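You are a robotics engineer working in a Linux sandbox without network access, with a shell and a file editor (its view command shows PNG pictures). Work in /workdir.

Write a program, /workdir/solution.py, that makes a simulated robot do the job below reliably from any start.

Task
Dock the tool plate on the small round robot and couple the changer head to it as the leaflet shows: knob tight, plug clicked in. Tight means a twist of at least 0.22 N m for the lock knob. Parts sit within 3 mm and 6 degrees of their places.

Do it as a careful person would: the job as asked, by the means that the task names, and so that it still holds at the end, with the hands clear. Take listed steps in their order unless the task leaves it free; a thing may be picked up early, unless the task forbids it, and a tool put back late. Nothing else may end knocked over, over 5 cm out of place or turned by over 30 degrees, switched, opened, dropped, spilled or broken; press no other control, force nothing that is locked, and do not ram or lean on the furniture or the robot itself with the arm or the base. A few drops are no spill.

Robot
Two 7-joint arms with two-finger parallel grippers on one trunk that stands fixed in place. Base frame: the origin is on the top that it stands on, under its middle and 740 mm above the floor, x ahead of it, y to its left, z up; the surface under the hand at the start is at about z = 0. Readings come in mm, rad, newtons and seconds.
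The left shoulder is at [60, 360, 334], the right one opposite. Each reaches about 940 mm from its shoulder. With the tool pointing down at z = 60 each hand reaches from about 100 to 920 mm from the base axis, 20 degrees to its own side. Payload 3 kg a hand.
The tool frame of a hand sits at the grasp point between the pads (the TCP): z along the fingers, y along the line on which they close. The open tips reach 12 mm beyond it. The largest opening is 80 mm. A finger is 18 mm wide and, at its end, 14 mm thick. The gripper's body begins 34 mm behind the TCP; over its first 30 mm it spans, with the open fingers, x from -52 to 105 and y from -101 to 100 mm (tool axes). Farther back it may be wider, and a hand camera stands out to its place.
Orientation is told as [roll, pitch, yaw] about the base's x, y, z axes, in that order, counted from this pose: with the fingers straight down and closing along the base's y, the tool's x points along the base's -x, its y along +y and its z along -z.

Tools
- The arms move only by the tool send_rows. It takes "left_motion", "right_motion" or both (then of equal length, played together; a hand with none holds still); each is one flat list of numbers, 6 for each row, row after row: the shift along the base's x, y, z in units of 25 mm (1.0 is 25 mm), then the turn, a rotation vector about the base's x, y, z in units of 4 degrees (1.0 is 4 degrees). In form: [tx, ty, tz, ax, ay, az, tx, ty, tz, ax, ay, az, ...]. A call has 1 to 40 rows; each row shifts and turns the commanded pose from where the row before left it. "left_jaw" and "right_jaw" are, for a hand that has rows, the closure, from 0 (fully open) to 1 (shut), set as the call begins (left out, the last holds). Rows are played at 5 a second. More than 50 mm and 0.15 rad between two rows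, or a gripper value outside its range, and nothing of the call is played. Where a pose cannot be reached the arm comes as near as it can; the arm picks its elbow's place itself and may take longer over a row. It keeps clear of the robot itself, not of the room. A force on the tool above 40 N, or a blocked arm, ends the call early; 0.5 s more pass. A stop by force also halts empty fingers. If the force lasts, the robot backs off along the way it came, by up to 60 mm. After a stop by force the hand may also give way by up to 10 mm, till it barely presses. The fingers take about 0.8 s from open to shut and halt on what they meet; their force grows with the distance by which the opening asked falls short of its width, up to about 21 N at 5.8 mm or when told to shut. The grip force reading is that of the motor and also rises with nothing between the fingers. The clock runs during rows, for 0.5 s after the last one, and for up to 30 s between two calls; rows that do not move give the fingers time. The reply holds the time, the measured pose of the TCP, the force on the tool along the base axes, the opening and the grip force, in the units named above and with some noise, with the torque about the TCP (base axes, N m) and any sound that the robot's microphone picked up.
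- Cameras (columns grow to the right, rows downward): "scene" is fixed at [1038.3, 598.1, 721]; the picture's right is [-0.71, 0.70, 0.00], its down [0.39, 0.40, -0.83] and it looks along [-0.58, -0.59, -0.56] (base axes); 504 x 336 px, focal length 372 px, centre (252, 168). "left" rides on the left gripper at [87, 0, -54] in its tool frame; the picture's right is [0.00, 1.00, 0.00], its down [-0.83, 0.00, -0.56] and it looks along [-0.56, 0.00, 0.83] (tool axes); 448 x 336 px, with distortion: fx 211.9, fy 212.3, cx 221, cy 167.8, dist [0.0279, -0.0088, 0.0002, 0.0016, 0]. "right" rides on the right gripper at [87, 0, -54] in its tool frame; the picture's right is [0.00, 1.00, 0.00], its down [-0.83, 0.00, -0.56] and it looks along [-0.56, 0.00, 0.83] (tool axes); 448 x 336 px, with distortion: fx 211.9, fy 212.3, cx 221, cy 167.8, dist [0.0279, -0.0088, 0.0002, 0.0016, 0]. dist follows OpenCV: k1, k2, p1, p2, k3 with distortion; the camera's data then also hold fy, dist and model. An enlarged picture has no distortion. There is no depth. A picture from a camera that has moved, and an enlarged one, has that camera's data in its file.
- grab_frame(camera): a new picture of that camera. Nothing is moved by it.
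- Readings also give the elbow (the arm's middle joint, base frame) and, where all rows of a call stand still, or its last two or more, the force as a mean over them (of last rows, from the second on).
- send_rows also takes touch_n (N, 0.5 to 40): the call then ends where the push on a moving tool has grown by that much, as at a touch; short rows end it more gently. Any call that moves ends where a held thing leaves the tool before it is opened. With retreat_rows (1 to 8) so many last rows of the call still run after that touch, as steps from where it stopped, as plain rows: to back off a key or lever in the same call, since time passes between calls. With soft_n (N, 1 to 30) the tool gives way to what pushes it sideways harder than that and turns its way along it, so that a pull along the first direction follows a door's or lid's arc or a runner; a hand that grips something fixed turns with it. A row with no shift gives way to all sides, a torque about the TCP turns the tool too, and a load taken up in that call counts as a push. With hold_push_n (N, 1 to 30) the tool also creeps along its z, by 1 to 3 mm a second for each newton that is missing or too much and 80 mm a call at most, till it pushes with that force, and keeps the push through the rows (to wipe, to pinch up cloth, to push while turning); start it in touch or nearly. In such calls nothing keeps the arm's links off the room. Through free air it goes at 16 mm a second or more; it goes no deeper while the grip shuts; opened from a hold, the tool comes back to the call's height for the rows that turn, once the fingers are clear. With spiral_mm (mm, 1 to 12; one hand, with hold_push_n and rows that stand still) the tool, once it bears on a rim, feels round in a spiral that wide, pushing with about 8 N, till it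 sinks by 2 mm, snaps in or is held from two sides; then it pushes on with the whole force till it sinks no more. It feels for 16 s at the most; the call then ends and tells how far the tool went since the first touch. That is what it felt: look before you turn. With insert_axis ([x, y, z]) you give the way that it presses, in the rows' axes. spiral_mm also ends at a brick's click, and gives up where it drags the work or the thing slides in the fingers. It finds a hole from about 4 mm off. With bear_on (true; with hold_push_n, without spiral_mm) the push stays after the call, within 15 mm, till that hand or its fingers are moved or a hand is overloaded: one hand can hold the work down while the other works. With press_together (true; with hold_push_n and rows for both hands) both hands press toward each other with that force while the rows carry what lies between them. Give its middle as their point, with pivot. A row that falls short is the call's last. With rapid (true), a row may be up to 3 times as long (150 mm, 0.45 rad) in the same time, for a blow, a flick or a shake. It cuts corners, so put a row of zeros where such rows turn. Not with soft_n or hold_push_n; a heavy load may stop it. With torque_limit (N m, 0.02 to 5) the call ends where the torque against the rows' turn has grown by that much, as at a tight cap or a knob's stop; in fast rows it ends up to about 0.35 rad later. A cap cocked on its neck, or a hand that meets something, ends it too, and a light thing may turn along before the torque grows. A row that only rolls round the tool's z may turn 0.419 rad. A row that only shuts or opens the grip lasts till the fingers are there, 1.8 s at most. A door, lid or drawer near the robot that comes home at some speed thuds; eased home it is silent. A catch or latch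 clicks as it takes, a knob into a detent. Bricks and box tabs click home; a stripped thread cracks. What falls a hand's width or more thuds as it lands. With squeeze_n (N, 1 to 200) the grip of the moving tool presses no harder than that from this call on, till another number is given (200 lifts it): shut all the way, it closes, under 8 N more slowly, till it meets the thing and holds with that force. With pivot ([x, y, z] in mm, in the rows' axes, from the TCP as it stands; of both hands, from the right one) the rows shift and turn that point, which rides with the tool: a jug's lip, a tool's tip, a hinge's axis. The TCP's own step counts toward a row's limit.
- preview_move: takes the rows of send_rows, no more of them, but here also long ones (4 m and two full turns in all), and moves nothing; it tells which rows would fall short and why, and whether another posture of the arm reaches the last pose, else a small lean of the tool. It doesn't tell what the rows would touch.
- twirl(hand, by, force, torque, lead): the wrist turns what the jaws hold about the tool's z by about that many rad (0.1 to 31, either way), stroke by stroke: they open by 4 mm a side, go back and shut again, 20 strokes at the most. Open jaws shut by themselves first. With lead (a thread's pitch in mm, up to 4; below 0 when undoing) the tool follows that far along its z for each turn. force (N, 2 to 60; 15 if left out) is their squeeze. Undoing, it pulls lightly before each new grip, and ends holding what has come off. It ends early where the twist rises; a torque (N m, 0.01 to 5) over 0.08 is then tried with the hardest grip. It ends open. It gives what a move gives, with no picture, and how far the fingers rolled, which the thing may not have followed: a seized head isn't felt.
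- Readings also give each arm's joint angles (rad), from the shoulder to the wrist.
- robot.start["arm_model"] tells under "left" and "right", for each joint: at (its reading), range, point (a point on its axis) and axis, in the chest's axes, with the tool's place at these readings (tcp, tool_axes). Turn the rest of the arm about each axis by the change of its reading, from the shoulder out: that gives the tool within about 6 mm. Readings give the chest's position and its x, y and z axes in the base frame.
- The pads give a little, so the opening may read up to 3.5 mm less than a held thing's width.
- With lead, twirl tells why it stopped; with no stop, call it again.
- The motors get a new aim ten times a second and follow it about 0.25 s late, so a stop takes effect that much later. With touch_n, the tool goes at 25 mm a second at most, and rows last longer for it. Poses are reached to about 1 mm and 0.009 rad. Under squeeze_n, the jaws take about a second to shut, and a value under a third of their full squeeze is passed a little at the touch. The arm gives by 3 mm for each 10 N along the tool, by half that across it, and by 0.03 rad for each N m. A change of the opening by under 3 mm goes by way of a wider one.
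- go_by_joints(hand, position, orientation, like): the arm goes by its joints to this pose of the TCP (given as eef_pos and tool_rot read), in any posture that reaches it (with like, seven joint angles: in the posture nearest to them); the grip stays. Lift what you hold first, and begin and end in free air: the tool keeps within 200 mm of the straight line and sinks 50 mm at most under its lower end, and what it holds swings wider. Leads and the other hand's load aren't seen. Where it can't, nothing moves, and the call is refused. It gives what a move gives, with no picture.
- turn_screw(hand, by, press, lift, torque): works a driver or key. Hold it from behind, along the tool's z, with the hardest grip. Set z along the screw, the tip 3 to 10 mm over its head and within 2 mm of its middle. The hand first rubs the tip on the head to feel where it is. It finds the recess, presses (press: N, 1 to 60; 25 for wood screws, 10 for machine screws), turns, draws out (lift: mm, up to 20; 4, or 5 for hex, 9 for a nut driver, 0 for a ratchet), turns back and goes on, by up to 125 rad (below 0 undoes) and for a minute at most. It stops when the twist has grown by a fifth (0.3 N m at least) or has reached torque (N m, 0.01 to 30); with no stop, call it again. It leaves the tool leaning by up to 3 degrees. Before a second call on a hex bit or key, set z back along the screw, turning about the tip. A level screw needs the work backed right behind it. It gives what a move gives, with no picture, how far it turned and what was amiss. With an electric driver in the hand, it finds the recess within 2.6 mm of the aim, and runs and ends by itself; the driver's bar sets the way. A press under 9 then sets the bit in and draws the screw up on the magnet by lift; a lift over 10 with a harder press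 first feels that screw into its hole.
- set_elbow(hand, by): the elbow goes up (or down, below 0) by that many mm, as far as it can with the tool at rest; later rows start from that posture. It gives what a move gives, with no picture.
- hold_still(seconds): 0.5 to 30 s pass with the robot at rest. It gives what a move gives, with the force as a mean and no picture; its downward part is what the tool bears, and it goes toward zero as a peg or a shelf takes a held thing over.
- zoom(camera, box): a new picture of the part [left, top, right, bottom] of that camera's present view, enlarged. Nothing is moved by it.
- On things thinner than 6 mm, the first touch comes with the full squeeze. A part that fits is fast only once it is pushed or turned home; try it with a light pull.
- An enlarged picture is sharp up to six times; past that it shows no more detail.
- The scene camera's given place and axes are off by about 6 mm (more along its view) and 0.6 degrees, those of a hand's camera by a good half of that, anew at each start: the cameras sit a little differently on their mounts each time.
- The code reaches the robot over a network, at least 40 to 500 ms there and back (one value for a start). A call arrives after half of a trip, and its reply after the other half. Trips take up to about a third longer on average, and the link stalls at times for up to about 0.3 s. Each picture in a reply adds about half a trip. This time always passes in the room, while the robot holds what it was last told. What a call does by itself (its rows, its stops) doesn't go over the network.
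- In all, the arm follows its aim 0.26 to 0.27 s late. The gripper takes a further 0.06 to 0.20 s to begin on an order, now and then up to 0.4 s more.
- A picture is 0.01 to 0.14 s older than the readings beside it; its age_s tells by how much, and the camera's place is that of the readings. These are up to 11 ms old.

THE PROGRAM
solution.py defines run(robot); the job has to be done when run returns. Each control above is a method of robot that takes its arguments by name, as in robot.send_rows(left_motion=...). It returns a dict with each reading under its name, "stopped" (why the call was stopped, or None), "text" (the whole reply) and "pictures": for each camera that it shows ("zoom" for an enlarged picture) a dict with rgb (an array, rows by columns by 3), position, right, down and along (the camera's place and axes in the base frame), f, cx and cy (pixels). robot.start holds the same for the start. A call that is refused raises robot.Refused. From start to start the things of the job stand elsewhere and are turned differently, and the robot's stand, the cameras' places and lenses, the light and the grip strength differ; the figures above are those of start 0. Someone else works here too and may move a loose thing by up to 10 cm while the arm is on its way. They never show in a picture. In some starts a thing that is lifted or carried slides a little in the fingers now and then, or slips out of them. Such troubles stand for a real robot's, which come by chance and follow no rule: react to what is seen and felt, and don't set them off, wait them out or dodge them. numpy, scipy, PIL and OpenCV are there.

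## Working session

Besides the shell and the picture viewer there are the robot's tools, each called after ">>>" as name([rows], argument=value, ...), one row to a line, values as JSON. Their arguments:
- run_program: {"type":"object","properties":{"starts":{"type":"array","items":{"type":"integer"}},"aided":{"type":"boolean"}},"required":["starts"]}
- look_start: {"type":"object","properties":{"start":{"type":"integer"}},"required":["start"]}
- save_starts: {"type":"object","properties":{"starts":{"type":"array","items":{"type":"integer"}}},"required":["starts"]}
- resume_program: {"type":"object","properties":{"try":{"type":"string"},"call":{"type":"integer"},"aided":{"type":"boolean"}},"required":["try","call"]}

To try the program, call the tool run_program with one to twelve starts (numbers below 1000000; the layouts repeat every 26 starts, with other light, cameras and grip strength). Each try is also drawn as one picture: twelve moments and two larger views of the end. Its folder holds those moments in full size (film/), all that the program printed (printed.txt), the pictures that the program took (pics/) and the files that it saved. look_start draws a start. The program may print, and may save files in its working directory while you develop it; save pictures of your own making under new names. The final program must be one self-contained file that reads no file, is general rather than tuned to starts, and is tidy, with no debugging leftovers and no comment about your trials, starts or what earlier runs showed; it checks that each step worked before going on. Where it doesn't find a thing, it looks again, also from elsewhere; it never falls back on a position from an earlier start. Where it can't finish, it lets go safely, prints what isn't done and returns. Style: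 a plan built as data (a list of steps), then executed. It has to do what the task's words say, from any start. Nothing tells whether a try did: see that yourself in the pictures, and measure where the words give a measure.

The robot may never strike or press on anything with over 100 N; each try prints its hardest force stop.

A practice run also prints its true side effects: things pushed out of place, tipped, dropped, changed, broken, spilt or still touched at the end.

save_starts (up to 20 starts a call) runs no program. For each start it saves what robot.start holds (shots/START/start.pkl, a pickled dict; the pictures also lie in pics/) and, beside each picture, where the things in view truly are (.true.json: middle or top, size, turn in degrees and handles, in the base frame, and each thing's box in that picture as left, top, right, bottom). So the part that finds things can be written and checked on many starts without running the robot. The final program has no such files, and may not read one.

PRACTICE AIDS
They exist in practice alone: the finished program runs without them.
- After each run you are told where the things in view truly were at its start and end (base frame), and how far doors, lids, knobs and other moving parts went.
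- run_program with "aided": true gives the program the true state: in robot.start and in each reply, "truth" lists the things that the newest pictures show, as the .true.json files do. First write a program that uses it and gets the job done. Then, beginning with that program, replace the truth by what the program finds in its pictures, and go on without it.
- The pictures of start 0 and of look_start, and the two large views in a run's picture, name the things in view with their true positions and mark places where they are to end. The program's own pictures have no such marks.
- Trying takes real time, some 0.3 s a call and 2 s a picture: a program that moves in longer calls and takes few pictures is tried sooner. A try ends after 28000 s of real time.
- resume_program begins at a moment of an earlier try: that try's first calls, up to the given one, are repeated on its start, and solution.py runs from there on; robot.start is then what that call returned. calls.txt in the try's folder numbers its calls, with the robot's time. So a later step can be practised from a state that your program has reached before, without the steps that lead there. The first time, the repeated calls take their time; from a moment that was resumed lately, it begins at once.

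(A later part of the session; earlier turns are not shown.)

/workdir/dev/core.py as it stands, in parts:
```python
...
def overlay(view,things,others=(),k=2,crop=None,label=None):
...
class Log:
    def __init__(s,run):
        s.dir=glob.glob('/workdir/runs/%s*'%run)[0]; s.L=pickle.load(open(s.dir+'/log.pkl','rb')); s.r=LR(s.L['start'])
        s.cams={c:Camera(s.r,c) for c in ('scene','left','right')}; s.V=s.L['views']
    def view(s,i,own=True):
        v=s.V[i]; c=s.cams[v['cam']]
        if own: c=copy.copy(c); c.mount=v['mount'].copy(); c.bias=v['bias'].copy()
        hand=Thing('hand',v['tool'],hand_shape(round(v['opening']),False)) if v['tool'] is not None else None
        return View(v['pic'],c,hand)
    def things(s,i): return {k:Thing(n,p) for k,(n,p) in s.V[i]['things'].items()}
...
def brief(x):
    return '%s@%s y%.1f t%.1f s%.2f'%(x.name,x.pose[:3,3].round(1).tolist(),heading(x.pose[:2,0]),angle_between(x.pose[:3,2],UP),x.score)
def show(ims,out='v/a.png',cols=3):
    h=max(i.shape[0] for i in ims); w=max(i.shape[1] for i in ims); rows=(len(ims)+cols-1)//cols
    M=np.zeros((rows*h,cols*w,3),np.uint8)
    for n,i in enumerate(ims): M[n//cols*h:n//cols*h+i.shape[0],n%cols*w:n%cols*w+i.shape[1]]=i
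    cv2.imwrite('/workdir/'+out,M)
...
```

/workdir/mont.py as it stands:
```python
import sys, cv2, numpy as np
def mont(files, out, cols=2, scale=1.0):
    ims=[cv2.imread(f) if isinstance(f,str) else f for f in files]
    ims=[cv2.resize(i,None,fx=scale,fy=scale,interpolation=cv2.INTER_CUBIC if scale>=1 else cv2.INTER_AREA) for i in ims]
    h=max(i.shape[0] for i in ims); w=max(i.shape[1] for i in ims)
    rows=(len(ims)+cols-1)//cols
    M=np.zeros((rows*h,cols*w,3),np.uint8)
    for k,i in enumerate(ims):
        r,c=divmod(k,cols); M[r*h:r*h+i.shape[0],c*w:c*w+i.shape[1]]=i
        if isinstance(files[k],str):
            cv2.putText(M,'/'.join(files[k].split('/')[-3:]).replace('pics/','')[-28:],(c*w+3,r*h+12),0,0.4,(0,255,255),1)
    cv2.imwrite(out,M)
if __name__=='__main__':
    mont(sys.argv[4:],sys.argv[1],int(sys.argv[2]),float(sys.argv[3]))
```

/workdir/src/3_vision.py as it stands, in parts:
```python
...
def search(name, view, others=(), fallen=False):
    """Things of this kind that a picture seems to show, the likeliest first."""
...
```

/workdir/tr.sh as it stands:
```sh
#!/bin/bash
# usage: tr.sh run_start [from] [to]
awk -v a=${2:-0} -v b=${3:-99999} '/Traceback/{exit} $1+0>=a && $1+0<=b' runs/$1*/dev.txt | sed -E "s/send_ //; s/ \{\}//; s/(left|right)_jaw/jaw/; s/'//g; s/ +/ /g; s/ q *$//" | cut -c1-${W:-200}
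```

>>> run_program(starts=[1,2,3,4,5,6,7,8,9,10,11,12], aided=true)

```text
start 1: the program ran to its end; ended at 250 s after 149 calls; force stops 0; side effects: none; picture: runs/012_start1/film.png
truly, at the start (base frame, mm): blue rest post middle [644.0, -184.0, 25.0], turned -22.0 degrees; orange rest post middle [423.0, 132.0, 25.0], turned -151.0 degrees; oval tool plate middle [304.0, 142.0, 27.0], turned 1.0 degrees; guide pin middle [566.0, -172.0, 18.0], turned 156.0 degrees; guide pin middle [723.0, -195.0, 18.0], turned -159.0 degrees; changer head middle [173.0, -98.0, 13.0], turned 96.0 degrees; lock knob middle [584.0, 135.0, 9.0], turned -164.0 degrees; code plug middle [722.0, -145.0, 22.0], turned 74.0 degrees; leaflet middle [580.0, -390.0, 133.0], turned 176.0 degrees; small round robot middle [400.0, -80.0, 50.0], turned -180.0 degrees; peg holder middle [670.0, -60.0, 9.0], turned -180.0 degrees
truly, at the end (base frame, mm): blue rest post middle [438.0, -80.0, 113.0], turned 84.0 degrees; orange rest post middle [362.0, -80.0, 113.0], turned -136.0 degrees; oval tool plate middle [400.0, -80.0, 151.0], turned 180.0 degrees; guide pin middle [579.0, -10.0, 6.0], turned -22.0 degrees; guide pin middle [723.0, -195.0, 18.0], turned -159.0 degrees; changer head middle [173.0, -98.0, 13.0], turned 96.0 degrees; lock knob middle [584.0, 135.0, 9.0], turned -164.0 degrees; code plug middle [722.0, -145.0, 22.0], turned 74.0 degrees; small round robot middle [400.0, -80.0, 50.0], turned 180.0 degrees; peg holder middle [670.0, -60.0, 9.0], turned -180.0 degrees; leaflet middle [580.0, -390.0, 133.0], turned 176.0 degrees
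pin 1: stopped in row 9 (right hand): the held thing left the tool; the commanded pose is now the measured one
pin 1: the pin 1 is out of reach
pin 1: the pin 1 is out of reach
pin 1: the pin 1 is out of reach
pin 1: the pin 1 is out of reach
pin 1: the pin 1 is out of reach
pin 1: the pin 1 is out of reach
real 569 s cpu 78 s from 17:35:22

start 2: the program ran to its end; ended at 549 s after 238 calls; force stops 0; side effects: none; picture: runs/012_start2/film.png
truly, at the start (base frame, mm): blue rest post middle [525.0, 357.0, 25.0], turned -151.0 degrees; orange rest post middle [241.0, 66.0, 25.0], turned -159.0 degrees; oval tool plate middle [348.0, -291.0, 27.0], turned -128.0 degrees; guide pin middle [498.0, 124.0, 18.0], turned 18.0 degrees; guide pin middle [343.0, 352.0, 18.0], turned 138.0 degrees; changer head middle [575.0, -292.0, 13.0], turned -57.0 degrees; lock knob middle [144.0, 34.0, 9.0], turned 85.0 degrees; code plug middle [551.0, 134.0, 22.0], turned -10.0 degrees; small round robot middle [430.0, -50.0, 50.0], turned -90.0 degrees; leaflet middle [715.0, 309.0, 133.0], turned -93.0 degrees; peg holder middle [410.0, 220.0, 9.0], turned -90.0 degrees
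truly, at the end (base frame, mm): blue rest post middle [430.0, -12.0, 113.0], turned -60.0 degrees; oval tool plate middle [431.0, -50.0, 151.0], turned -90.0 degrees; guide pin middle [446.0, -70.0, 146.0], turned 50.0 degrees; changer head middle [431.0, -48.0, 153.0], turned -91.0 degrees; lock knob middle [431.0, -50.0, 175.0], turned -40.0 degrees; code plug middle [516.0, 115.0, 9.0], turned -64.0 degrees; leaflet middle [715.0, 309.0, 133.0], turned -93.0 degrees; peg holder middle [410.0, 220.0, 9.0], turned -90.0 degrees; small round robot middle [430.0, -50.0, 50.0], turned -90.0 degrees
plug: stopped in row 1 (left hand): the held thing left the tool; the commanded pose is now the measured one
plug: the plug is out of reach
plug: the plug is out of reach
plug: the plug is out of reach
plug: the plug is out of reach
plug: the plug is out of reach
plug: the plug is out of reach
real 1078 s cpu 89 s from 17:35:04

start 3: the program ran to its end; ended at 536 s after 244 calls; force stops 0; side effects: none; picture: runs/012_start3/film.png
truly, at the start (base frame, mm): blue rest post middle [689.0, 96.0, 25.0], turned -78.0 degrees; orange rest post middle [754.0, -186.0, 25.0], turned -28.0 degrees; oval tool plate middle [507.0, 152.0, 27.0], turned -153.0 degrees; guide pin middle [757.0, -137.0, 18.0], turned -165.0 degrees; guide pin middle [776.0, 49.0, 18.0], turned -31.0 degrees; changer head middle [269.0, -46.0, 13.0], turned 54.0 degrees; lock knob middle [672.0, -208.0, 9.0], turned 147.0 degrees; code plug middle [620.0, 123.0, 22.0], turned -131.0 degrees; leaflet middle [741.0, -386.0, 133.0], turned -173.0 degrees; small round robot middle [500.0, -80.0, 50.0], turned -180.0 degrees; peg holder middle [770.0, -60.0, 9.0], turned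 -180.0 degrees
truly, at the end (base frame, mm): blue rest post middle [538.0, -80.0, 113.0], turned 180.0 degrees; orange rest post middle [462.0, -80.0, 113.0], turned 122.0 degrees; oval tool plate middle [500.0, -80.0, 151.0], turned -179.0 degrees; guide pin middle [520.0, -95.0, 146.0], turned -147.0 degrees; guide pin middle [480.0, -95.0, 146.0], turned -44.0 degrees; changer head middle [502.0, -79.0, 153.0], turned -179.0 degrees; lock knob middle [500.0, -80.0, 175.0], turned 88.0 degrees; code plug middle [436.0, -81.0, 178.0], turned 124.0 degrees; small round robot middle [500.0, -80.0, 50.0], turned 180.0 degrees; peg holder middle [770.0, -60.0, 9.0], turned -180.0 degrees
real 1076 s cpu 85 s from 17:35:22

start 4: the program ran to its end; ended at 361 s after 207 calls; force stops 0; side effects: none; picture: runs/012_start4/film.png
truly, at the start (base frame, mm): blue rest post middle [499.0, -17.0, 25.0], turned -69.0 degrees; orange rest post middle [173.0, -120.0, 25.0], turned 177.0 degrees; oval tool plate middle [320.0, -400.0, 27.0], turned -75.0 degrees; guide pin middle [252.0, 43.0, 18.0], turned 161.0 degrees; guide pin middle [490.0, 146.0, 18.0], turned 177.0 degrees; changer head middle [489.0, -487.0, 13.0], turned -37.0 degrees; lock knob middle [150.0, -192.0, 9.0], turned 64.0 degrees; code plug middle [440.0, 59.0, 22.0], turned 35.0 degrees; leaflet middle [669.0, -50.0, 133.0], turned -103.0 degrees; peg holder middle [360.0, 70.0, 9.0], turned -90.0 degrees; small round robot middle [380.0, -200.0, 50.0], turned -90.0 degrees
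truly, at the end (base frame, mm): blue rest post middle [381.0, -162.0, 113.0], turned -9.0 degrees; oval tool plate middle [381.0, -200.0, 151.0], turned -90.0 degrees; guide pin middle [396.0, -220.0, 146.0], turned -168.0 degrees; changer head middle [381.0, -197.0, 153.0], turned -91.0 degrees; lock knob middle [150.0, -192.0, 9.0], turned 64.0 degrees; code plug middle [440.0, 59.0, 22.0], turned 35.0 degrees; small round robot middle [380.0, -200.0, 50.0], turned -90.0 degrees; peg holder middle [360.0, 70.0, 9.0], turned -90.0 degrees; leaflet middle [669.0, -50.0, 133.0], turned -103.0 degrees
knob: the knob is out of reach
knob: the knob is out of reach
knob: the knob is out of reach
knob: the knob is out of reach
knob: the knob is out of reach
knob: the knob is out of reach
knob: the knob is out of reach
real 693 s cpu 89 s from 17:34:40

start 5: the program ran to its end; ended at 606 s after 253 calls; force stops 0; side effects: none; picture: runs/012_start5/film.png
truly, at the start (base frame, mm): blue rest post middle [480.0, 115.0, 25.0], turned -114.0 degrees; orange rest post middle [819.0, -84.0, 25.0], turned 143.0 degrees; oval tool plate middle [272.0, 153.0, 27.0], turned 113.0 degrees; guide pin middle [572.0, -221.0, 18.0], turned -150.0 degrees; guide pin middle [527.0, 216.0, 18.0], turned 31.0 degrees; changer head middle [116.0, -112.0, 13.0], turned -97.0 degrees; lock knob middle [425.0, 141.0, 9.0], turned -116.0 degrees; code plug middle [682.0, -143.0, 22.0], turned -178.0 degrees; small round robot middle [400.0, -80.0, 50.0], turned -180.0 degrees; peg holder middle [670.0, -60.0, 9.0], turned -180.0 degrees; leaflet middle [579.0, -347.0, 133.0], turned -179.0 degrees
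truly, at the end (base frame, mm): blue rest post middle [438.0, -79.0, 113.0], turned -124.0 degrees; orange rest post middle [362.0, -80.0, 113.0], turned -33.0 degrees; oval tool plate middle [400.0, -80.0, 151.0], turned -179.0 degrees; guide pin middle [380.0, -96.0, 146.0], turned -9.0 degrees; guide pin middle [420.0, -95.0, 146.0], turned 58.0 degrees; changer head middle [402.0, -81.0, 153.0], turned -179.0 degrees; lock knob middle [400.0, -80.0, 175.0], turned 127.0 degrees; code plug middle [336.0, -82.0, 178.0], turned -177.0 degrees; small round robot middle [400.0, -80.0, 50.0], turned 180.0 degrees; leaflet middle [579.0, -347.0, 133.0], turned -179.0 degrees; peg holder middle [670.0, -60.0, 9.0], turned -180.0 degrees
real 1217 s cpu 102 s from 17:34:41

start 6: the program ran to its end; ended at 344 s after 199 calls; force stops 0; side effects: none; picture: runs/012_start6/film.png
truly, at the start (base frame, mm): blue rest post middle [528.0, 149.0, 25.0], turned 42.0 degrees; orange rest post middle [584.0, 134.0, 25.0], turned -162.0 degrees; oval tool plate middle [303.0, 128.0, 27.0], turned -48.0 degrees; guide pin middle [436.0, 181.0, 18.0], turned 73.0 degrees; guide pin middle [504.0, -251.0, 18.0], turned -110.0 degrees; changer head middle [135.0, -28.0, 13.0], turned -49.0 degrees; lock knob middle [777.0, 31.0, 9.0], turned 134.0 degrees; code plug middle [592.0, 24.0, 22.0], turned 24.0 degrees; leaflet middle [763.0, -359.0, 133.0], turned 171.0 degrees; small round robot middle [400.0, -80.0, 50.0], turned -180.0 degrees; peg holder middle [670.0, -60.0, 9.0], turned -180.0 degrees
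truly, at the end (base frame, mm): blue rest post middle [438.0, -80.0, 113.0], turned 163.0 degrees; orange rest post middle [362.0, -80.0, 113.0], turned -177.0 degrees; oval tool plate middle [399.0, -80.0, 151.0], turned -180.0 degrees; changer head middle [402.0, -80.0, 153.0], turned -180.0 degrees; lock knob middle [777.0, 31.0, 9.0], turned 134.0 degrees; code plug middle [592.0, 24.0, 22.0], turned 24.0 degrees; small round robot middle [400.0, -80.0, 50.0], turned 180.0 degrees; peg holder middle [670.0, -60.0, 9.0], turned -180.0 degrees
pin 2: stopped in row 14 (right hand): the arm was blocked (forearm on something outside); the commanded pose is now the measured one
head: no place to set the head down
knob: stopped in row 11 (right hand): the arm was blocked (forearm on something outside); the commanded pose is now the measured one
knob: the knob is out of reach
knob: the knob is out of reach
knob: the knob is out of reach
knob: the knob is out of reach
knob: the knob is out of reach
knob: the knob is out of reach
real 739 s cpu 111 s from 17:35:04

start 7: the program ran to its end; ended at 658 s after 320 calls; force stops 0; side effects: none; picture: runs/012_start7/film.png
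truly, at the start (base frame, mm): blue rest post middle [177.0, -196.0, 25.0], turned -54.0 degrees; orange rest post middle [406.0, 68.0, 25.0], turned 109.0 degrees; oval tool plate middle [269.0, -376.0, 27.0], turned 34.0 degrees; guide pin middle [45.0, -129.0, 18.0], turned 151.0 degrees; guide pin middle [76.0, 211.0, 18.0], turned -97.0 degrees; changer head middle [571.0, -189.0, 13.0], turned -152.0 degrees; lock knob middle [23.0, 197.0, 9.0], turned -23.0 degrees; code plug middle [99.0, -100.0, 22.0], turned 56.0 degrees; leaflet middle [476.0, 225.0, 133.0], turned -52.0 degrees; small round robot middle [339.0, -85.0, 50.0], turned -45.0 degrees
truly, at the end (base frame, mm): oval tool plate middle [339.0, -86.0, 151.0], turned -45.0 degrees; guide pin middle [307.0, 143.0, 6.0], turned -165.0 degrees; changer head middle [571.0, -189.0, 13.0], turned -152.0 degrees; lock knob middle [23.0, 197.0, 9.0], turned -23.0 degrees; code plug middle [99.0, -100.0, 22.0], turned 56.0 degrees; leaflet middle [477.0, 226.0, 133.0], turned -52.0 degrees; peg holder middle [134.0, 92.0, 9.0], turned -45.0 degrees; small round robot middle [339.0, -85.0, 50.0], turned -45.0 degrees
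orange post: stopped in row 10 (left hand): the force on the tool changed by as much as was asked; the commanded pose now lies on the row's line, as far along as the tool got
pin 1: stopped in row 1 (left hand): the held thing left the tool; the commanded pose is now the measured one
pin 1: stopped in row 1 (left hand): the held thing left the tool; the commanded pose is now the measured one
pin 1: the pin 1 has to be gripped anew
pin 2: the pin 2 has to be gripped anew
pin 2: stopped in row 11 (right hand): the held thing left the tool; the commanded pose is now the measured one
pin 2: the pin 2 is not where it was
pin 2: the pin 2 is not where it was
pin 2: the pin 2 is not where it was
pin 2: the pin 2 is not where it was
pin 2: the pin 2 is not where it was
real 1235 s cpu 343 s from 17:35:05

start 8: the program ran to its end; ended at 572 s after 258 calls; force stops 0; side effects: none; picture: runs/012_start8/film.png
truly, at the start (base frame, mm): blue rest post middle [703.0, 49.0, 25.0], turned -175.0 degrees; orange rest post middle [652.0, 63.0, 25.0], turned -6.0 degrees; oval tool plate middle [155.0, -8.0, 27.0], turned -80.0 degrees; guide pin middle [607.0, 159.0, 18.0], turned 51.0 degrees; guide pin middle [585.0, -160.0, 18.0], turned -63.0 degrees; changer head middle [241.0, 162.0, 13.0], turned -32.0 degrees; lock knob middle [808.0, -144.0, 9.0], turned -52.0 degrees; code plug middle [515.0, 92.0, 22.0], turned 132.0 degrees; leaflet middle [645.0, -350.0, 133.0], turned 178.0 degrees; small round robot middle [400.0, -80.0, 50.0], turned -180.0 degrees; peg holder middle [670.0, -60.0, 9.0], turned -180.0 degrees
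truly, at the end (base frame, mm): blue rest post middle [438.0, -80.0, 113.0], turned -79.0 degrees; orange rest post middle [362.0, -80.0, 113.0], turned -32.0 degrees; oval tool plate middle [400.0, -80.0, 151.0], turned 180.0 degrees; guide pin middle [420.0, -95.0, 146.0], turned 124.0 degrees; guide pin middle [380.0, -95.0, 146.0], turned -169.0 degrees; changer head middle [402.0, -80.0, 153.0], turned 180.0 degrees; lock knob middle [400.0, -80.0, 175.0], turned -65.0 degrees; code plug middle [337.0, -80.0, 178.0], turned 117.0 degrees; small round robot middle [400.0, -80.0, 50.0], turned 180.0 degrees; peg holder middle [670.0, -60.0, 9.0], turned -180.0 degrees; leaflet middle [645.0, -350.0, 133.0], turned 178.0 degrees
knob: the knob is not where it was
real 1131 s cpu 99 s from 17:34:40

start 9: the program ran to its end; ended at 401 s after 219 calls; force stops 0; side effects: none; picture: runs/012_start9/film.png
truly, at the start (base frame, mm): blue rest post middle [523.0, 64.0, 25.0], turned 165.0 degrees; orange rest post middle [163.0, 193.0, 25.0], turned -150.0 degrees; oval tool plate middle [285.0, -369.0, 27.0], turned -168.0 degrees; guide pin middle [455.0, 58.0, 18.0], turned -93.0 degrees; guide pin middle [222.0, -43.0, 18.0], turned -55.0 degrees; changer head middle [478.0, -333.0, 13.0], turned 23.0 degrees; lock knob middle [133.0, -187.0, 9.0], turned -165.0 degrees; code plug middle [168.0, -8.0, 22.0], turned -176.0 degrees; leaflet middle [662.0, 45.0, 133.0], turned -88.0 degrees; small round robot middle [380.0, -100.0, 50.0], turned -90.0 degrees; peg holder middle [360.0, 170.0, 9.0], turned -90.0 degrees
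truly, at the end (base frame, mm): blue rest post middle [380.0, -62.0, 113.0], turned -165.0 degrees; oval tool plate middle [380.0, -100.0, 151.0], turned -90.0 degrees; guide pin middle [395.0, -120.0, 146.0], turned 147.0 degrees; guide pin middle [395.0, -80.0, 146.0], turned -160.0 degrees; changer head middle [380.0, -98.0, 153.0], turned -90.0 degrees; lock knob middle [133.0, -187.0, 9.0], turned -165.0 degrees; code plug middle [168.0, -8.0, 22.0], turned -176.0 degrees; peg holder middle [360.0, 170.0, 9.0], turned -90.0 degrees
knob: the knob is out of reach
knob: the knob is out of reach
knob: the knob is out of reach
knob: the knob is out of reach
knob: the knob is out of reach
knob: the knob is out of reach
knob: the knob is out of reach
real 931 s cpu 184 s from 17:35:00

start 10: the program ran to its end; ended at 255 s after 151 calls; force stops 0; side effects: none; picture: runs/012_start10/film.png
truly, at the start (base frame, mm): blue rest post middle [809.0, -159.0, 25.0], turned -92.0 degrees; orange rest post middle [757.0, -24.0, 25.0], turned 29.0 degrees; oval tool plate middle [345.0, 42.0, 27.0], turned -42.0 degrees; guide pin middle [910.0, -147.0, 18.0], turned -159.0 degrees; guide pin middle [642.0, 110.0, 18.0], turned 24.0 degrees; changer head middle [486.0, -262.0, 13.0], turned -3.0 degrees; lock knob middle [704.0, 124.0, 9.0], turned 133.0 degrees; code plug middle [818.0, 109.0, 22.0], turned -126.0 degrees; small round robot middle [600.0, -80.0, 50.0], turned -180.0 degrees
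truly, at the end (base frame, mm): blue rest post middle [638.0, -80.0, 113.0], turned 44.0 degrees; orange rest post middle [757.0, -24.0, 25.0], turned 29.0 degrees; oval tool plate middle [345.0, 42.0, 27.0], turned -42.0 degrees; guide pin middle [910.0, -147.0, 18.0], turned -159.0 degrees; guide pin middle [642.0, 110.0, 18.0], turned 24.0 degrees; changer head middle [486.0, -262.0, 13.0], turned -3.0 degrees; lock knob middle [704.0, 124.0, 9.0], turned 133.0 degrees; code plug middle [818.0, 109.0, 22.0], turned -126.0 degrees; peg holder middle [870.0, -60.0, 9.0], turned -180.0 degrees; small round robot middle [600.0, -80.0, 50.0], turned -180.0 degrees; leaflet middle [843.0, -348.0, 133.0], turned 174.0 degrees
orange post: the orange post is not where it was
orange post: the orange post is not where it was
orange post: the orange post is not where it was
orange post: the orange post is not where it was
orange post: the orange post is not where it was
orange post: the orange post is not where it was
orange post: the orange post is not where it was
real 561 s cpu 101 s from 17:34:38

start 11: the program ran to its end; ended at 359 s after 123 calls; force stops 0; side effects: none; picture: runs/012_start11/film.png
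truly, at the start (base frame, mm): orange rest post middle [132.0, -96.0, 25.0], turned -128.0 degrees; oval tool plate middle [285.0, -425.0, 27.0], turned -69.0 degrees; guide pin middle [174.0, 73.0, 18.0], turned 18.0 degrees; guide pin middle [255.0, -225.0, 18.0], turned -56.0 degrees; changer head middle [540.0, -367.0, 13.0], turned 10.0 degrees; lock knob middle [266.0, -23.0, 9.0], turned -102.0 degrees; code plug middle [537.0, 142.0, 22.0], turned -144.0 degrees; leaflet middle [706.0, 68.0, 133.0], turned -85.0 degrees; small round robot middle [430.0, -150.0, 50.0], turned -90.0 degrees; peg holder middle [410.0, 120.0, 9.0], turned -90.0 degrees
truly, at the end (base frame, mm): blue rest post middle [430.0, -112.0, 113.0], turned 36.0 degrees; orange rest post middle [430.0, -188.0, 113.0], turned -143.0 degrees; oval tool plate middle [233.0, -380.0, 27.0], turned -73.0 degrees; guide pin middle [174.0, 73.0, 18.0], turned 18.0 degrees; guide pin middle [255.0, -225.0, 18.0], turned -56.0 degrees; changer head middle [540.0, -367.0, 13.0], turned 10.0 degrees; lock knob middle [266.0, -23.0, 9.0], turned -102.0 degrees; code plug middle [537.0, 142.0, 22.0], turned -144.0 degrees; peg holder middle [410.0, 120.0, 9.0], turned -90.0 degrees; leaflet middle [706.0, 68.0, 133.0], turned -85.0 degrees
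plate: the plate is not where it was
plate: the plate is out of reach
plate: the plate is out of reach
plate: the plate is out of reach
plate: the plate is out of reach
plate: the plate is out of reach
plate: the plate is out of reach
real 1154 s cpu 512 s from 17:35:22

start 12: the program ran to its end; ended at 586 s after 240 calls; force stops 0; side effects: none; picture: runs/012_start12/film.png
truly, at the start (base frame, mm): blue rest post middle [773.0, 25.0, 25.0], turned -95.0 degrees; orange rest post middle [324.0, 113.0, 25.0], turned -154.0 degrees; oval tool plate middle [442.0, 170.0, 27.0], turned 70.0 degrees; guide pin middle [604.0, 62.0, 18.0], turned 66.0 degrees; guide pin middle [572.0, 23.0, 18.0], turned -123.0 degrees; changer head middle [151.0, -101.0, 13.0], turned -179.0 degrees; lock knob middle [267.0, 104.0, 9.0], turned 97.0 degrees; code plug middle [651.0, -148.0, 22.0], turned 69.0 degrees; leaflet middle [778.0, -338.0, 133.0], turned 163.0 degrees; peg holder middle [670.0, -60.0, 9.0], turned -180.0 degrees; small round robot middle [400.0, -80.0, 50.0], turned -180.0 degrees
truly, at the end (base frame, mm): blue rest post middle [438.0, -80.0, 113.0], turned -13.0 degrees; oval tool plate middle [400.0, -80.0, 151.0], turned 179.0 degrees; guide pin middle [419.0, -96.0, 146.0], turned 79.0 degrees; guide pin middle [379.0, -95.0, 146.0], turned -63.0 degrees; changer head middle [402.0, -80.0, 153.0], turned 179.0 degrees; lock knob middle [400.0, -80.0, 175.0], turned 6.0 degrees; code plug middle [336.0, -79.0, 178.0], turned 53.0 degrees; small round robot middle [400.0, -80.0, 50.0], turned 180.0 degrees; peg holder middle [670.0, -60.0, 9.0], turned -180.0 degrees; leaflet middle [778.0, -338.0, 133.0], turned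 163.0 degrees
real 1089 s cpu 84 s from 17:35:21
```

```bash
cd /workdir; for s in 1 2 7; do echo "== $s"; W=250 ./tr.sh 012_start$s/ 2>/dev/null; grep -n -B7 -A14 "left the tool" runs/012_start$s/dev.txt | grep -v "pic \|TROUBLE" | sed -E "s/send_ //; s/ +/ /g; s/F \[[^]]*\] //; s/'//g" | cut -c1-220 | head -24; done 2>&1 | grep -v "^ *[0-9.]* " | head -80
```

```text
== 1
196- 234.8 r 1 {} [566.1, -171.0, 27.4] [-0.1, -0.1, 149.9] w 32.0 q 
197- 236.2 r 3 {right_jaw: 1.0} [566.1, -171.1, 26.3] [-0.1, -0.1, 149.9] w 11.0 q 
198- 237.9 r 3 {} [565.2, -171.2, 81.6] [0.0, -0.1, 150.0] w 10.4 q 
199- 239.3 set_in pin 1
200- 239.3 line_up pin 1
201- 239.3 set_down pin 1
202- 239.3 l 8 {} [332.2, 456.4, 469.1] [-0.1, -0.4, -70.3] w 20.4 q 
203: 244.6 r 19 {} [503.9, -31.6, 170.5] [0.2, 0.1, 134.2] w 0.0 q [0.7, 0.2, -0.1, 2.2, 0.0, 0.7, -1.7] row 9 (right hand): the held thing left the tool; the commanded pose is now the measured one [heard: thud]
207- 247.3 recover
208- 247.3 fetch pin 1
209- 247.3 find pin 1
210- 247.3 r 2 {right_jaw: 0.0} [514.0, -49.2, 227.3] [-0.1, 0.1, 119.2] w 80.1 q 
213- 249.5 spot False
214- 249.5 => spot pin 1 MISSING cpu 0.5
215- 249.5 spot True
216- 249.5 => spot pin@[585.7, 7.1, 6.0] y-94.5 t90.0 s0.60 cpu 1.2
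217- 249.5 push_clear pin 1
220- 249.5 recover
== 2
359- 536.5 l 1 {} [550.9, 135.7, 27.1] [0.1, 0.0, -135.0] w 38.1 q 
360- 537.5 l 1 {} [550.0, 134.6, 27.2] [0.1, 0.0, -135.0] w 38.1 q 
361- 538.5 l 1 {} [551.3, 134.9, 27.0] [0.1, 0.0, -135.0] w 38.1 q 
362- 539.5 l 3 {left_jaw: 1.0} [551.2, 134.7, 26.9] [-0.4, 0.2, -135.0] w 17.4 q 
363- 541.3 l 3 {} [552.2, 134.6, 82.2] [-0.3, 0.2, -134.9] w 0.2 q 
364- 542.7 click_in plug
365- 542.7 line_up plug
366: 542.7 l 14 {} [552.4, 134.2, 82.5] [-0.3, 0.2, -135.0] w 0.2 q [-0.1, 0.5, 0.5, 2.2, -0.4, 0.5, -1.6] row 1 (left hand): the held thing left the tool; the commanded pose is now the measured one 
369- 545.2 recover
370- 545.2 fetch plug
371- 545.2 find plug
372- 545.2 l 4 {left_jaw: 0.0} [561.2, 150.6, 229.6] [0.1, -0.2, -119.9] w 79.7 q 
375- 547.5 spot False
376- 547.5 => spot plug MISSING cpu 0.4
377- 547.5 spot True
378- 547.5 => spot plug@[535.5, 124.3, 9.0] y-145.0 t90.0 s0.84 cpu 1.1
379- 547.5 push_clear plug
382- 547.5 recover
== 7
210- 270.3 l 1 {} [45.9, -129.3, 28.8] [0.0, -10.0, 120.1] w 32.2 q 
211- 271.2 l 3 {left_jaw: 1.0} [45.8, -129.3, 28.8] [0.0, -10.0, 120.0] w 11.3 q 
212- 272.9 l 3 {} [44.7, -127.3, 84.2] [0.0, -9.9, 120.1] w 0.0 q 
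213- 274.3 => fetch cpu 4.6
214- 274.3 set_in pin 1
215- 274.3 line_up pin 1
216- 274.3 preview: left hand would fall short: row 7, 8, 9, 10, 11, 12, 13, 14, 15, 16, 17, 18, 19, 20, 21, 22, 23, 24, 25, 26 (row 7: the arm would meet the other arm; short by 13.0 mm and 0.122 rad; another posture of
217: 274.3 l 23 {} [44.5, -127.8, 84.1] [0.1, -10.0, 120.0] w 0.0 q [0.8, 0.5, 0.8, 2.3, -0.4, 0.7, -2.3] row 1 (left hand): the held thing left the tool; the commanded pose is now the measured one 
220- 276.6 recover
221- 276.6 fetch pin 1
222- 276.6 find pin 1
223- 276.6 preview: left hand would fall short: row 12, 13 (row 12: the arm would meet the robots body; short by 11.0 mm and 0.122 rad; no clear posture reaches the last pose from here; it does with the tool turned by [-
224- 276.6 preview: left hand would fall short: row 9, 10, 11, 12, 13, 14, 15, 16, 17, 18, 19, 20, 21, 22, 23, 24 (row 9: the arm would meet the other arm; short by 1.0 mm and 0.087 rad; another posture of the arm reache
225- 276.6 preview: left hand would fall short: row 7, 8, 9, 10, 11, 12, 13, 14, 15, 16, 17, 18, 19, 20, 21, 22, 23, 24, 25 (row 7: the arm would meet the other arm; short by 1.0 mm and 0.122 rad; another posture of the 
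226- 276.6 l 13 {left_jaw: 0.0} [108.5, -89.2, 214.9] [-0.3, -15.1, -149.8] w 79.9 q [0.5, -0.2, 0.9, 2.6, 0.6, 0.7, -1.7] 
229- 281.9 spot False
230- 281.9 => spot pin@[47.3, -126.8, -0.0] y0.0 t0.0 s0.95 cpu 0.6
231- 281.9 spot True
232- 281.9 => spot pin@[47.3, -126.8, -0.0] y0.0 t0.0 s0.95 cpu 0.0
233- 281.9 l 17 {left_jaw: 0.6} [48.4, -127.1, 81.8] [0.1, -5.1, 89.7] w 32.1 q [0.7, 0.5, 0.9, 2.3, -0.7, 0.7, -2.7] 
--
244- 296.7 l 1 {} [47.0, -127.5, 28.1] [-0.4, -4.9, 90.0] w 32.1 q 
245- 298.0 l 3 {left_jaw: 1.0} [47.1, -127.7, 28.0] [-0.4, -4.9, 90.0] w 11.2 q 
246- 299.4 l 3 {} [47.3, -128.0, 81.7] [0.1, -5.0, 90.0] w 0.2 q 
```

```bash
cd /workdir && cat > /tmp/t1.py <<'EOF'
exec(open('/workdir/dev/core.py').read())
ims=[]
for run,keys in (('012_start1/','pin 1'),('012_start2/','plug'),('012_start7/','pin')):
    L=Log(run)
    for i,v in enumerate(L.V):
        if 'find' in v['tag'] and len(ims)<16:
            th=[t for t in (v['truth'] or []) if t['tilt']>20]
            print(run,i,v['tag'],[(t['name'],t['centre'],t['yaw'],t['tilt']) for t in th])
            if th or run[9]!='7': ims.append(overlay(L.view(i),[],k=1,label=run+str(i)))
show(ims[:12],cols=4)
EOF
python3 /tmp/t1.py | head -30; sed -i 's#runs/$1\*/dev.txt#runs/$1/dev.txt#' tr.sh
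```

```text
Traceback (most recent call last):
  File "/tmp/t1.py", line 4, in <module>
    L=Log(run)
  File "<string>", line 21, in __init__
FileNotFoundError: [Errno 2] No such file or directory: '/workdir/runs/012_start1/film/log.pkl'
```

View /workdir/v/a.png

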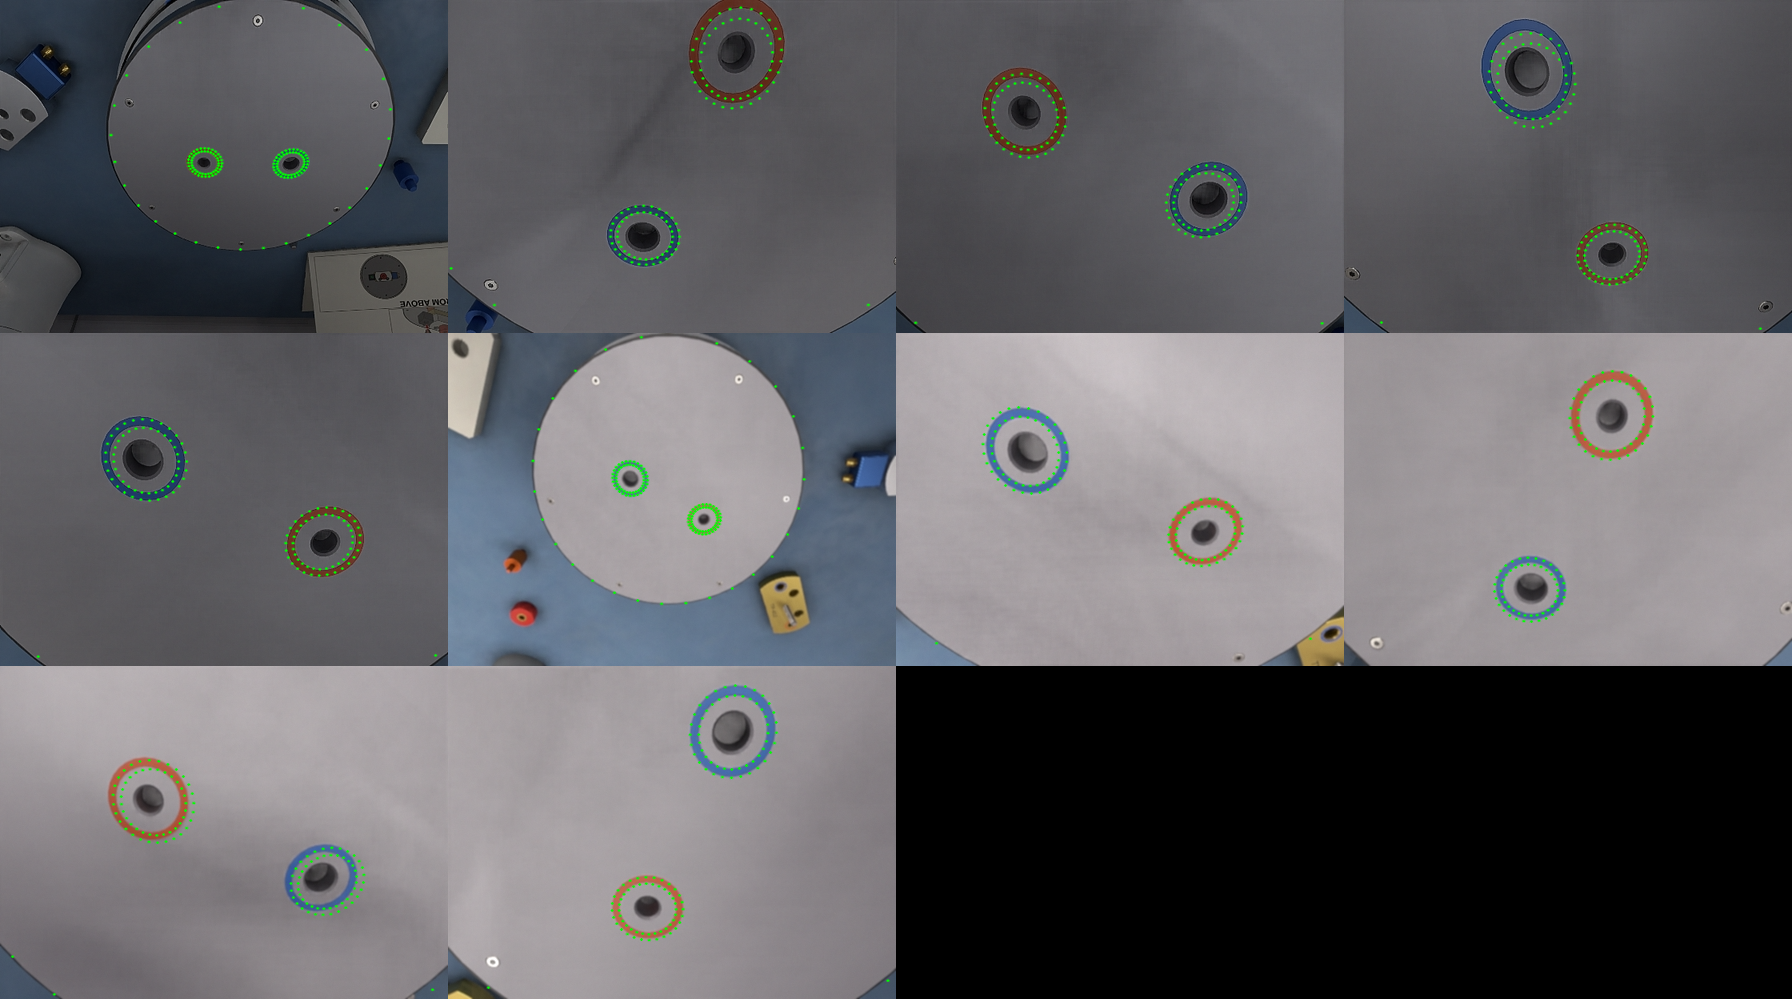

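```bash
cd /workdir && sed -i "s#s.dir=glob.glob('/workdir/runs/%s\*'%run)\[0\]#s.dir='/workdir/runs/'+run#" dev/core.py && python3 /tmp/t1.py | head -30
```

```text
012_start1/ 35 carry_out/fetch/find [('guide pin', [579.0, -10.0, 6.0], -22.0, 90)]
012_start1/ 36 carry_out/fetch/find [('guide pin', [579.0, -10.0, 6.0], -22.0, 90)]
012_start2/ 51 carry_out/fetch/find [('code plug', [516.0, 115.0, 9.0], -64.0, 90)]
012_start2/ 52 carry_out/fetch/find [('code plug', [516.0, 115.0, 9.0], -64.0, 90)]
012_start7/ 36 carry_out/fetch/find []
012_start7/ 37 carry_out/fetch/find []
012_start7/ 40 carry_out/fetch/find []
012_start7/ 41 carry_out/fetch/find []
012_start7/ 54 carry_out/fetch/find [('guide pin', [307.0, 143.0, 6.0], -165.0, 90)]
012_start7/ 55 carry_out/fetch/find [('guide pin', [307.0, 143.0, 6.0], -165.0, 90)]
```

```bash
cd /workdir && cat > /tmp/t1.py <<'EOF'
exec(open('/workdir/dev/core.py').read())
ims=[]
for run,name,ii in (('012_start1','pin',(35,36)),('012_start2','plug',(51,52)),('012_start7','pin',(54,55))):
    L=Log(run)
    for i in ii:
        v=L.view(i); t=time.time(); f=search(name,v,[t for k,t in L.things(i).items()],True); print(run,i,[brief(x) for x in f[:3]],time.time()-t)
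        ims.append(overlay(v,f[:1],k=1,label=run+' '+str(i))); 
        ims.append(overlay(v,f[:1],k=4,crop=168) if f else ims[-1])
show(ims[:12],cols=4)
EOF
python3 /tmp/t1.py
```

```text
012_start1 35 ['pin@[585.7, 7.1, 6.0] y-94.5 t90.0 s0.60', 'pin@[585.8, 7.1, 6.0] y-94.4 t90.0 s0.58', 'pin@[573.0, -26.2, 6.0] y68.8 t90.0 s0.55'] 0.6466493606567383
012_start1 36 [] 0.03154182434082031
012_start2 51 ['plug@[535.4, 124.4, 9.0] y-144.6 t90.0 s0.82', 'plug@[534.1, 126.9, 9.0] y-167.5 t90.0 s0.64'] 0.36614036560058594
012_start2 52 ['plug@[535.5, 124.3, 9.0] y-145.0 t90.0 s0.84', 'plug@[535.1, 125.0, 9.0] y-170.7 t90.0 s0.72'] 0.36923670768737793
012_start7 54 ['pin@[313.0, 126.1, 6.0] y118.5 t90.0 s0.78', 'pin@[313.0, 126.1, 6.0] y118.5 t90.0 s0.78', 'pin@[301.3, 159.6, 6.0] y-72.6 t90.0 s0.76'] 0.6198627948760986
012_start7 55 ['pin@[315.1, 123.1, 6.0] y115.0 t90.0 s0.60', 'pin@[312.9, 121.8, 6.0] y116.0 t90.0 s0.53'] 0.34151697158813477
```

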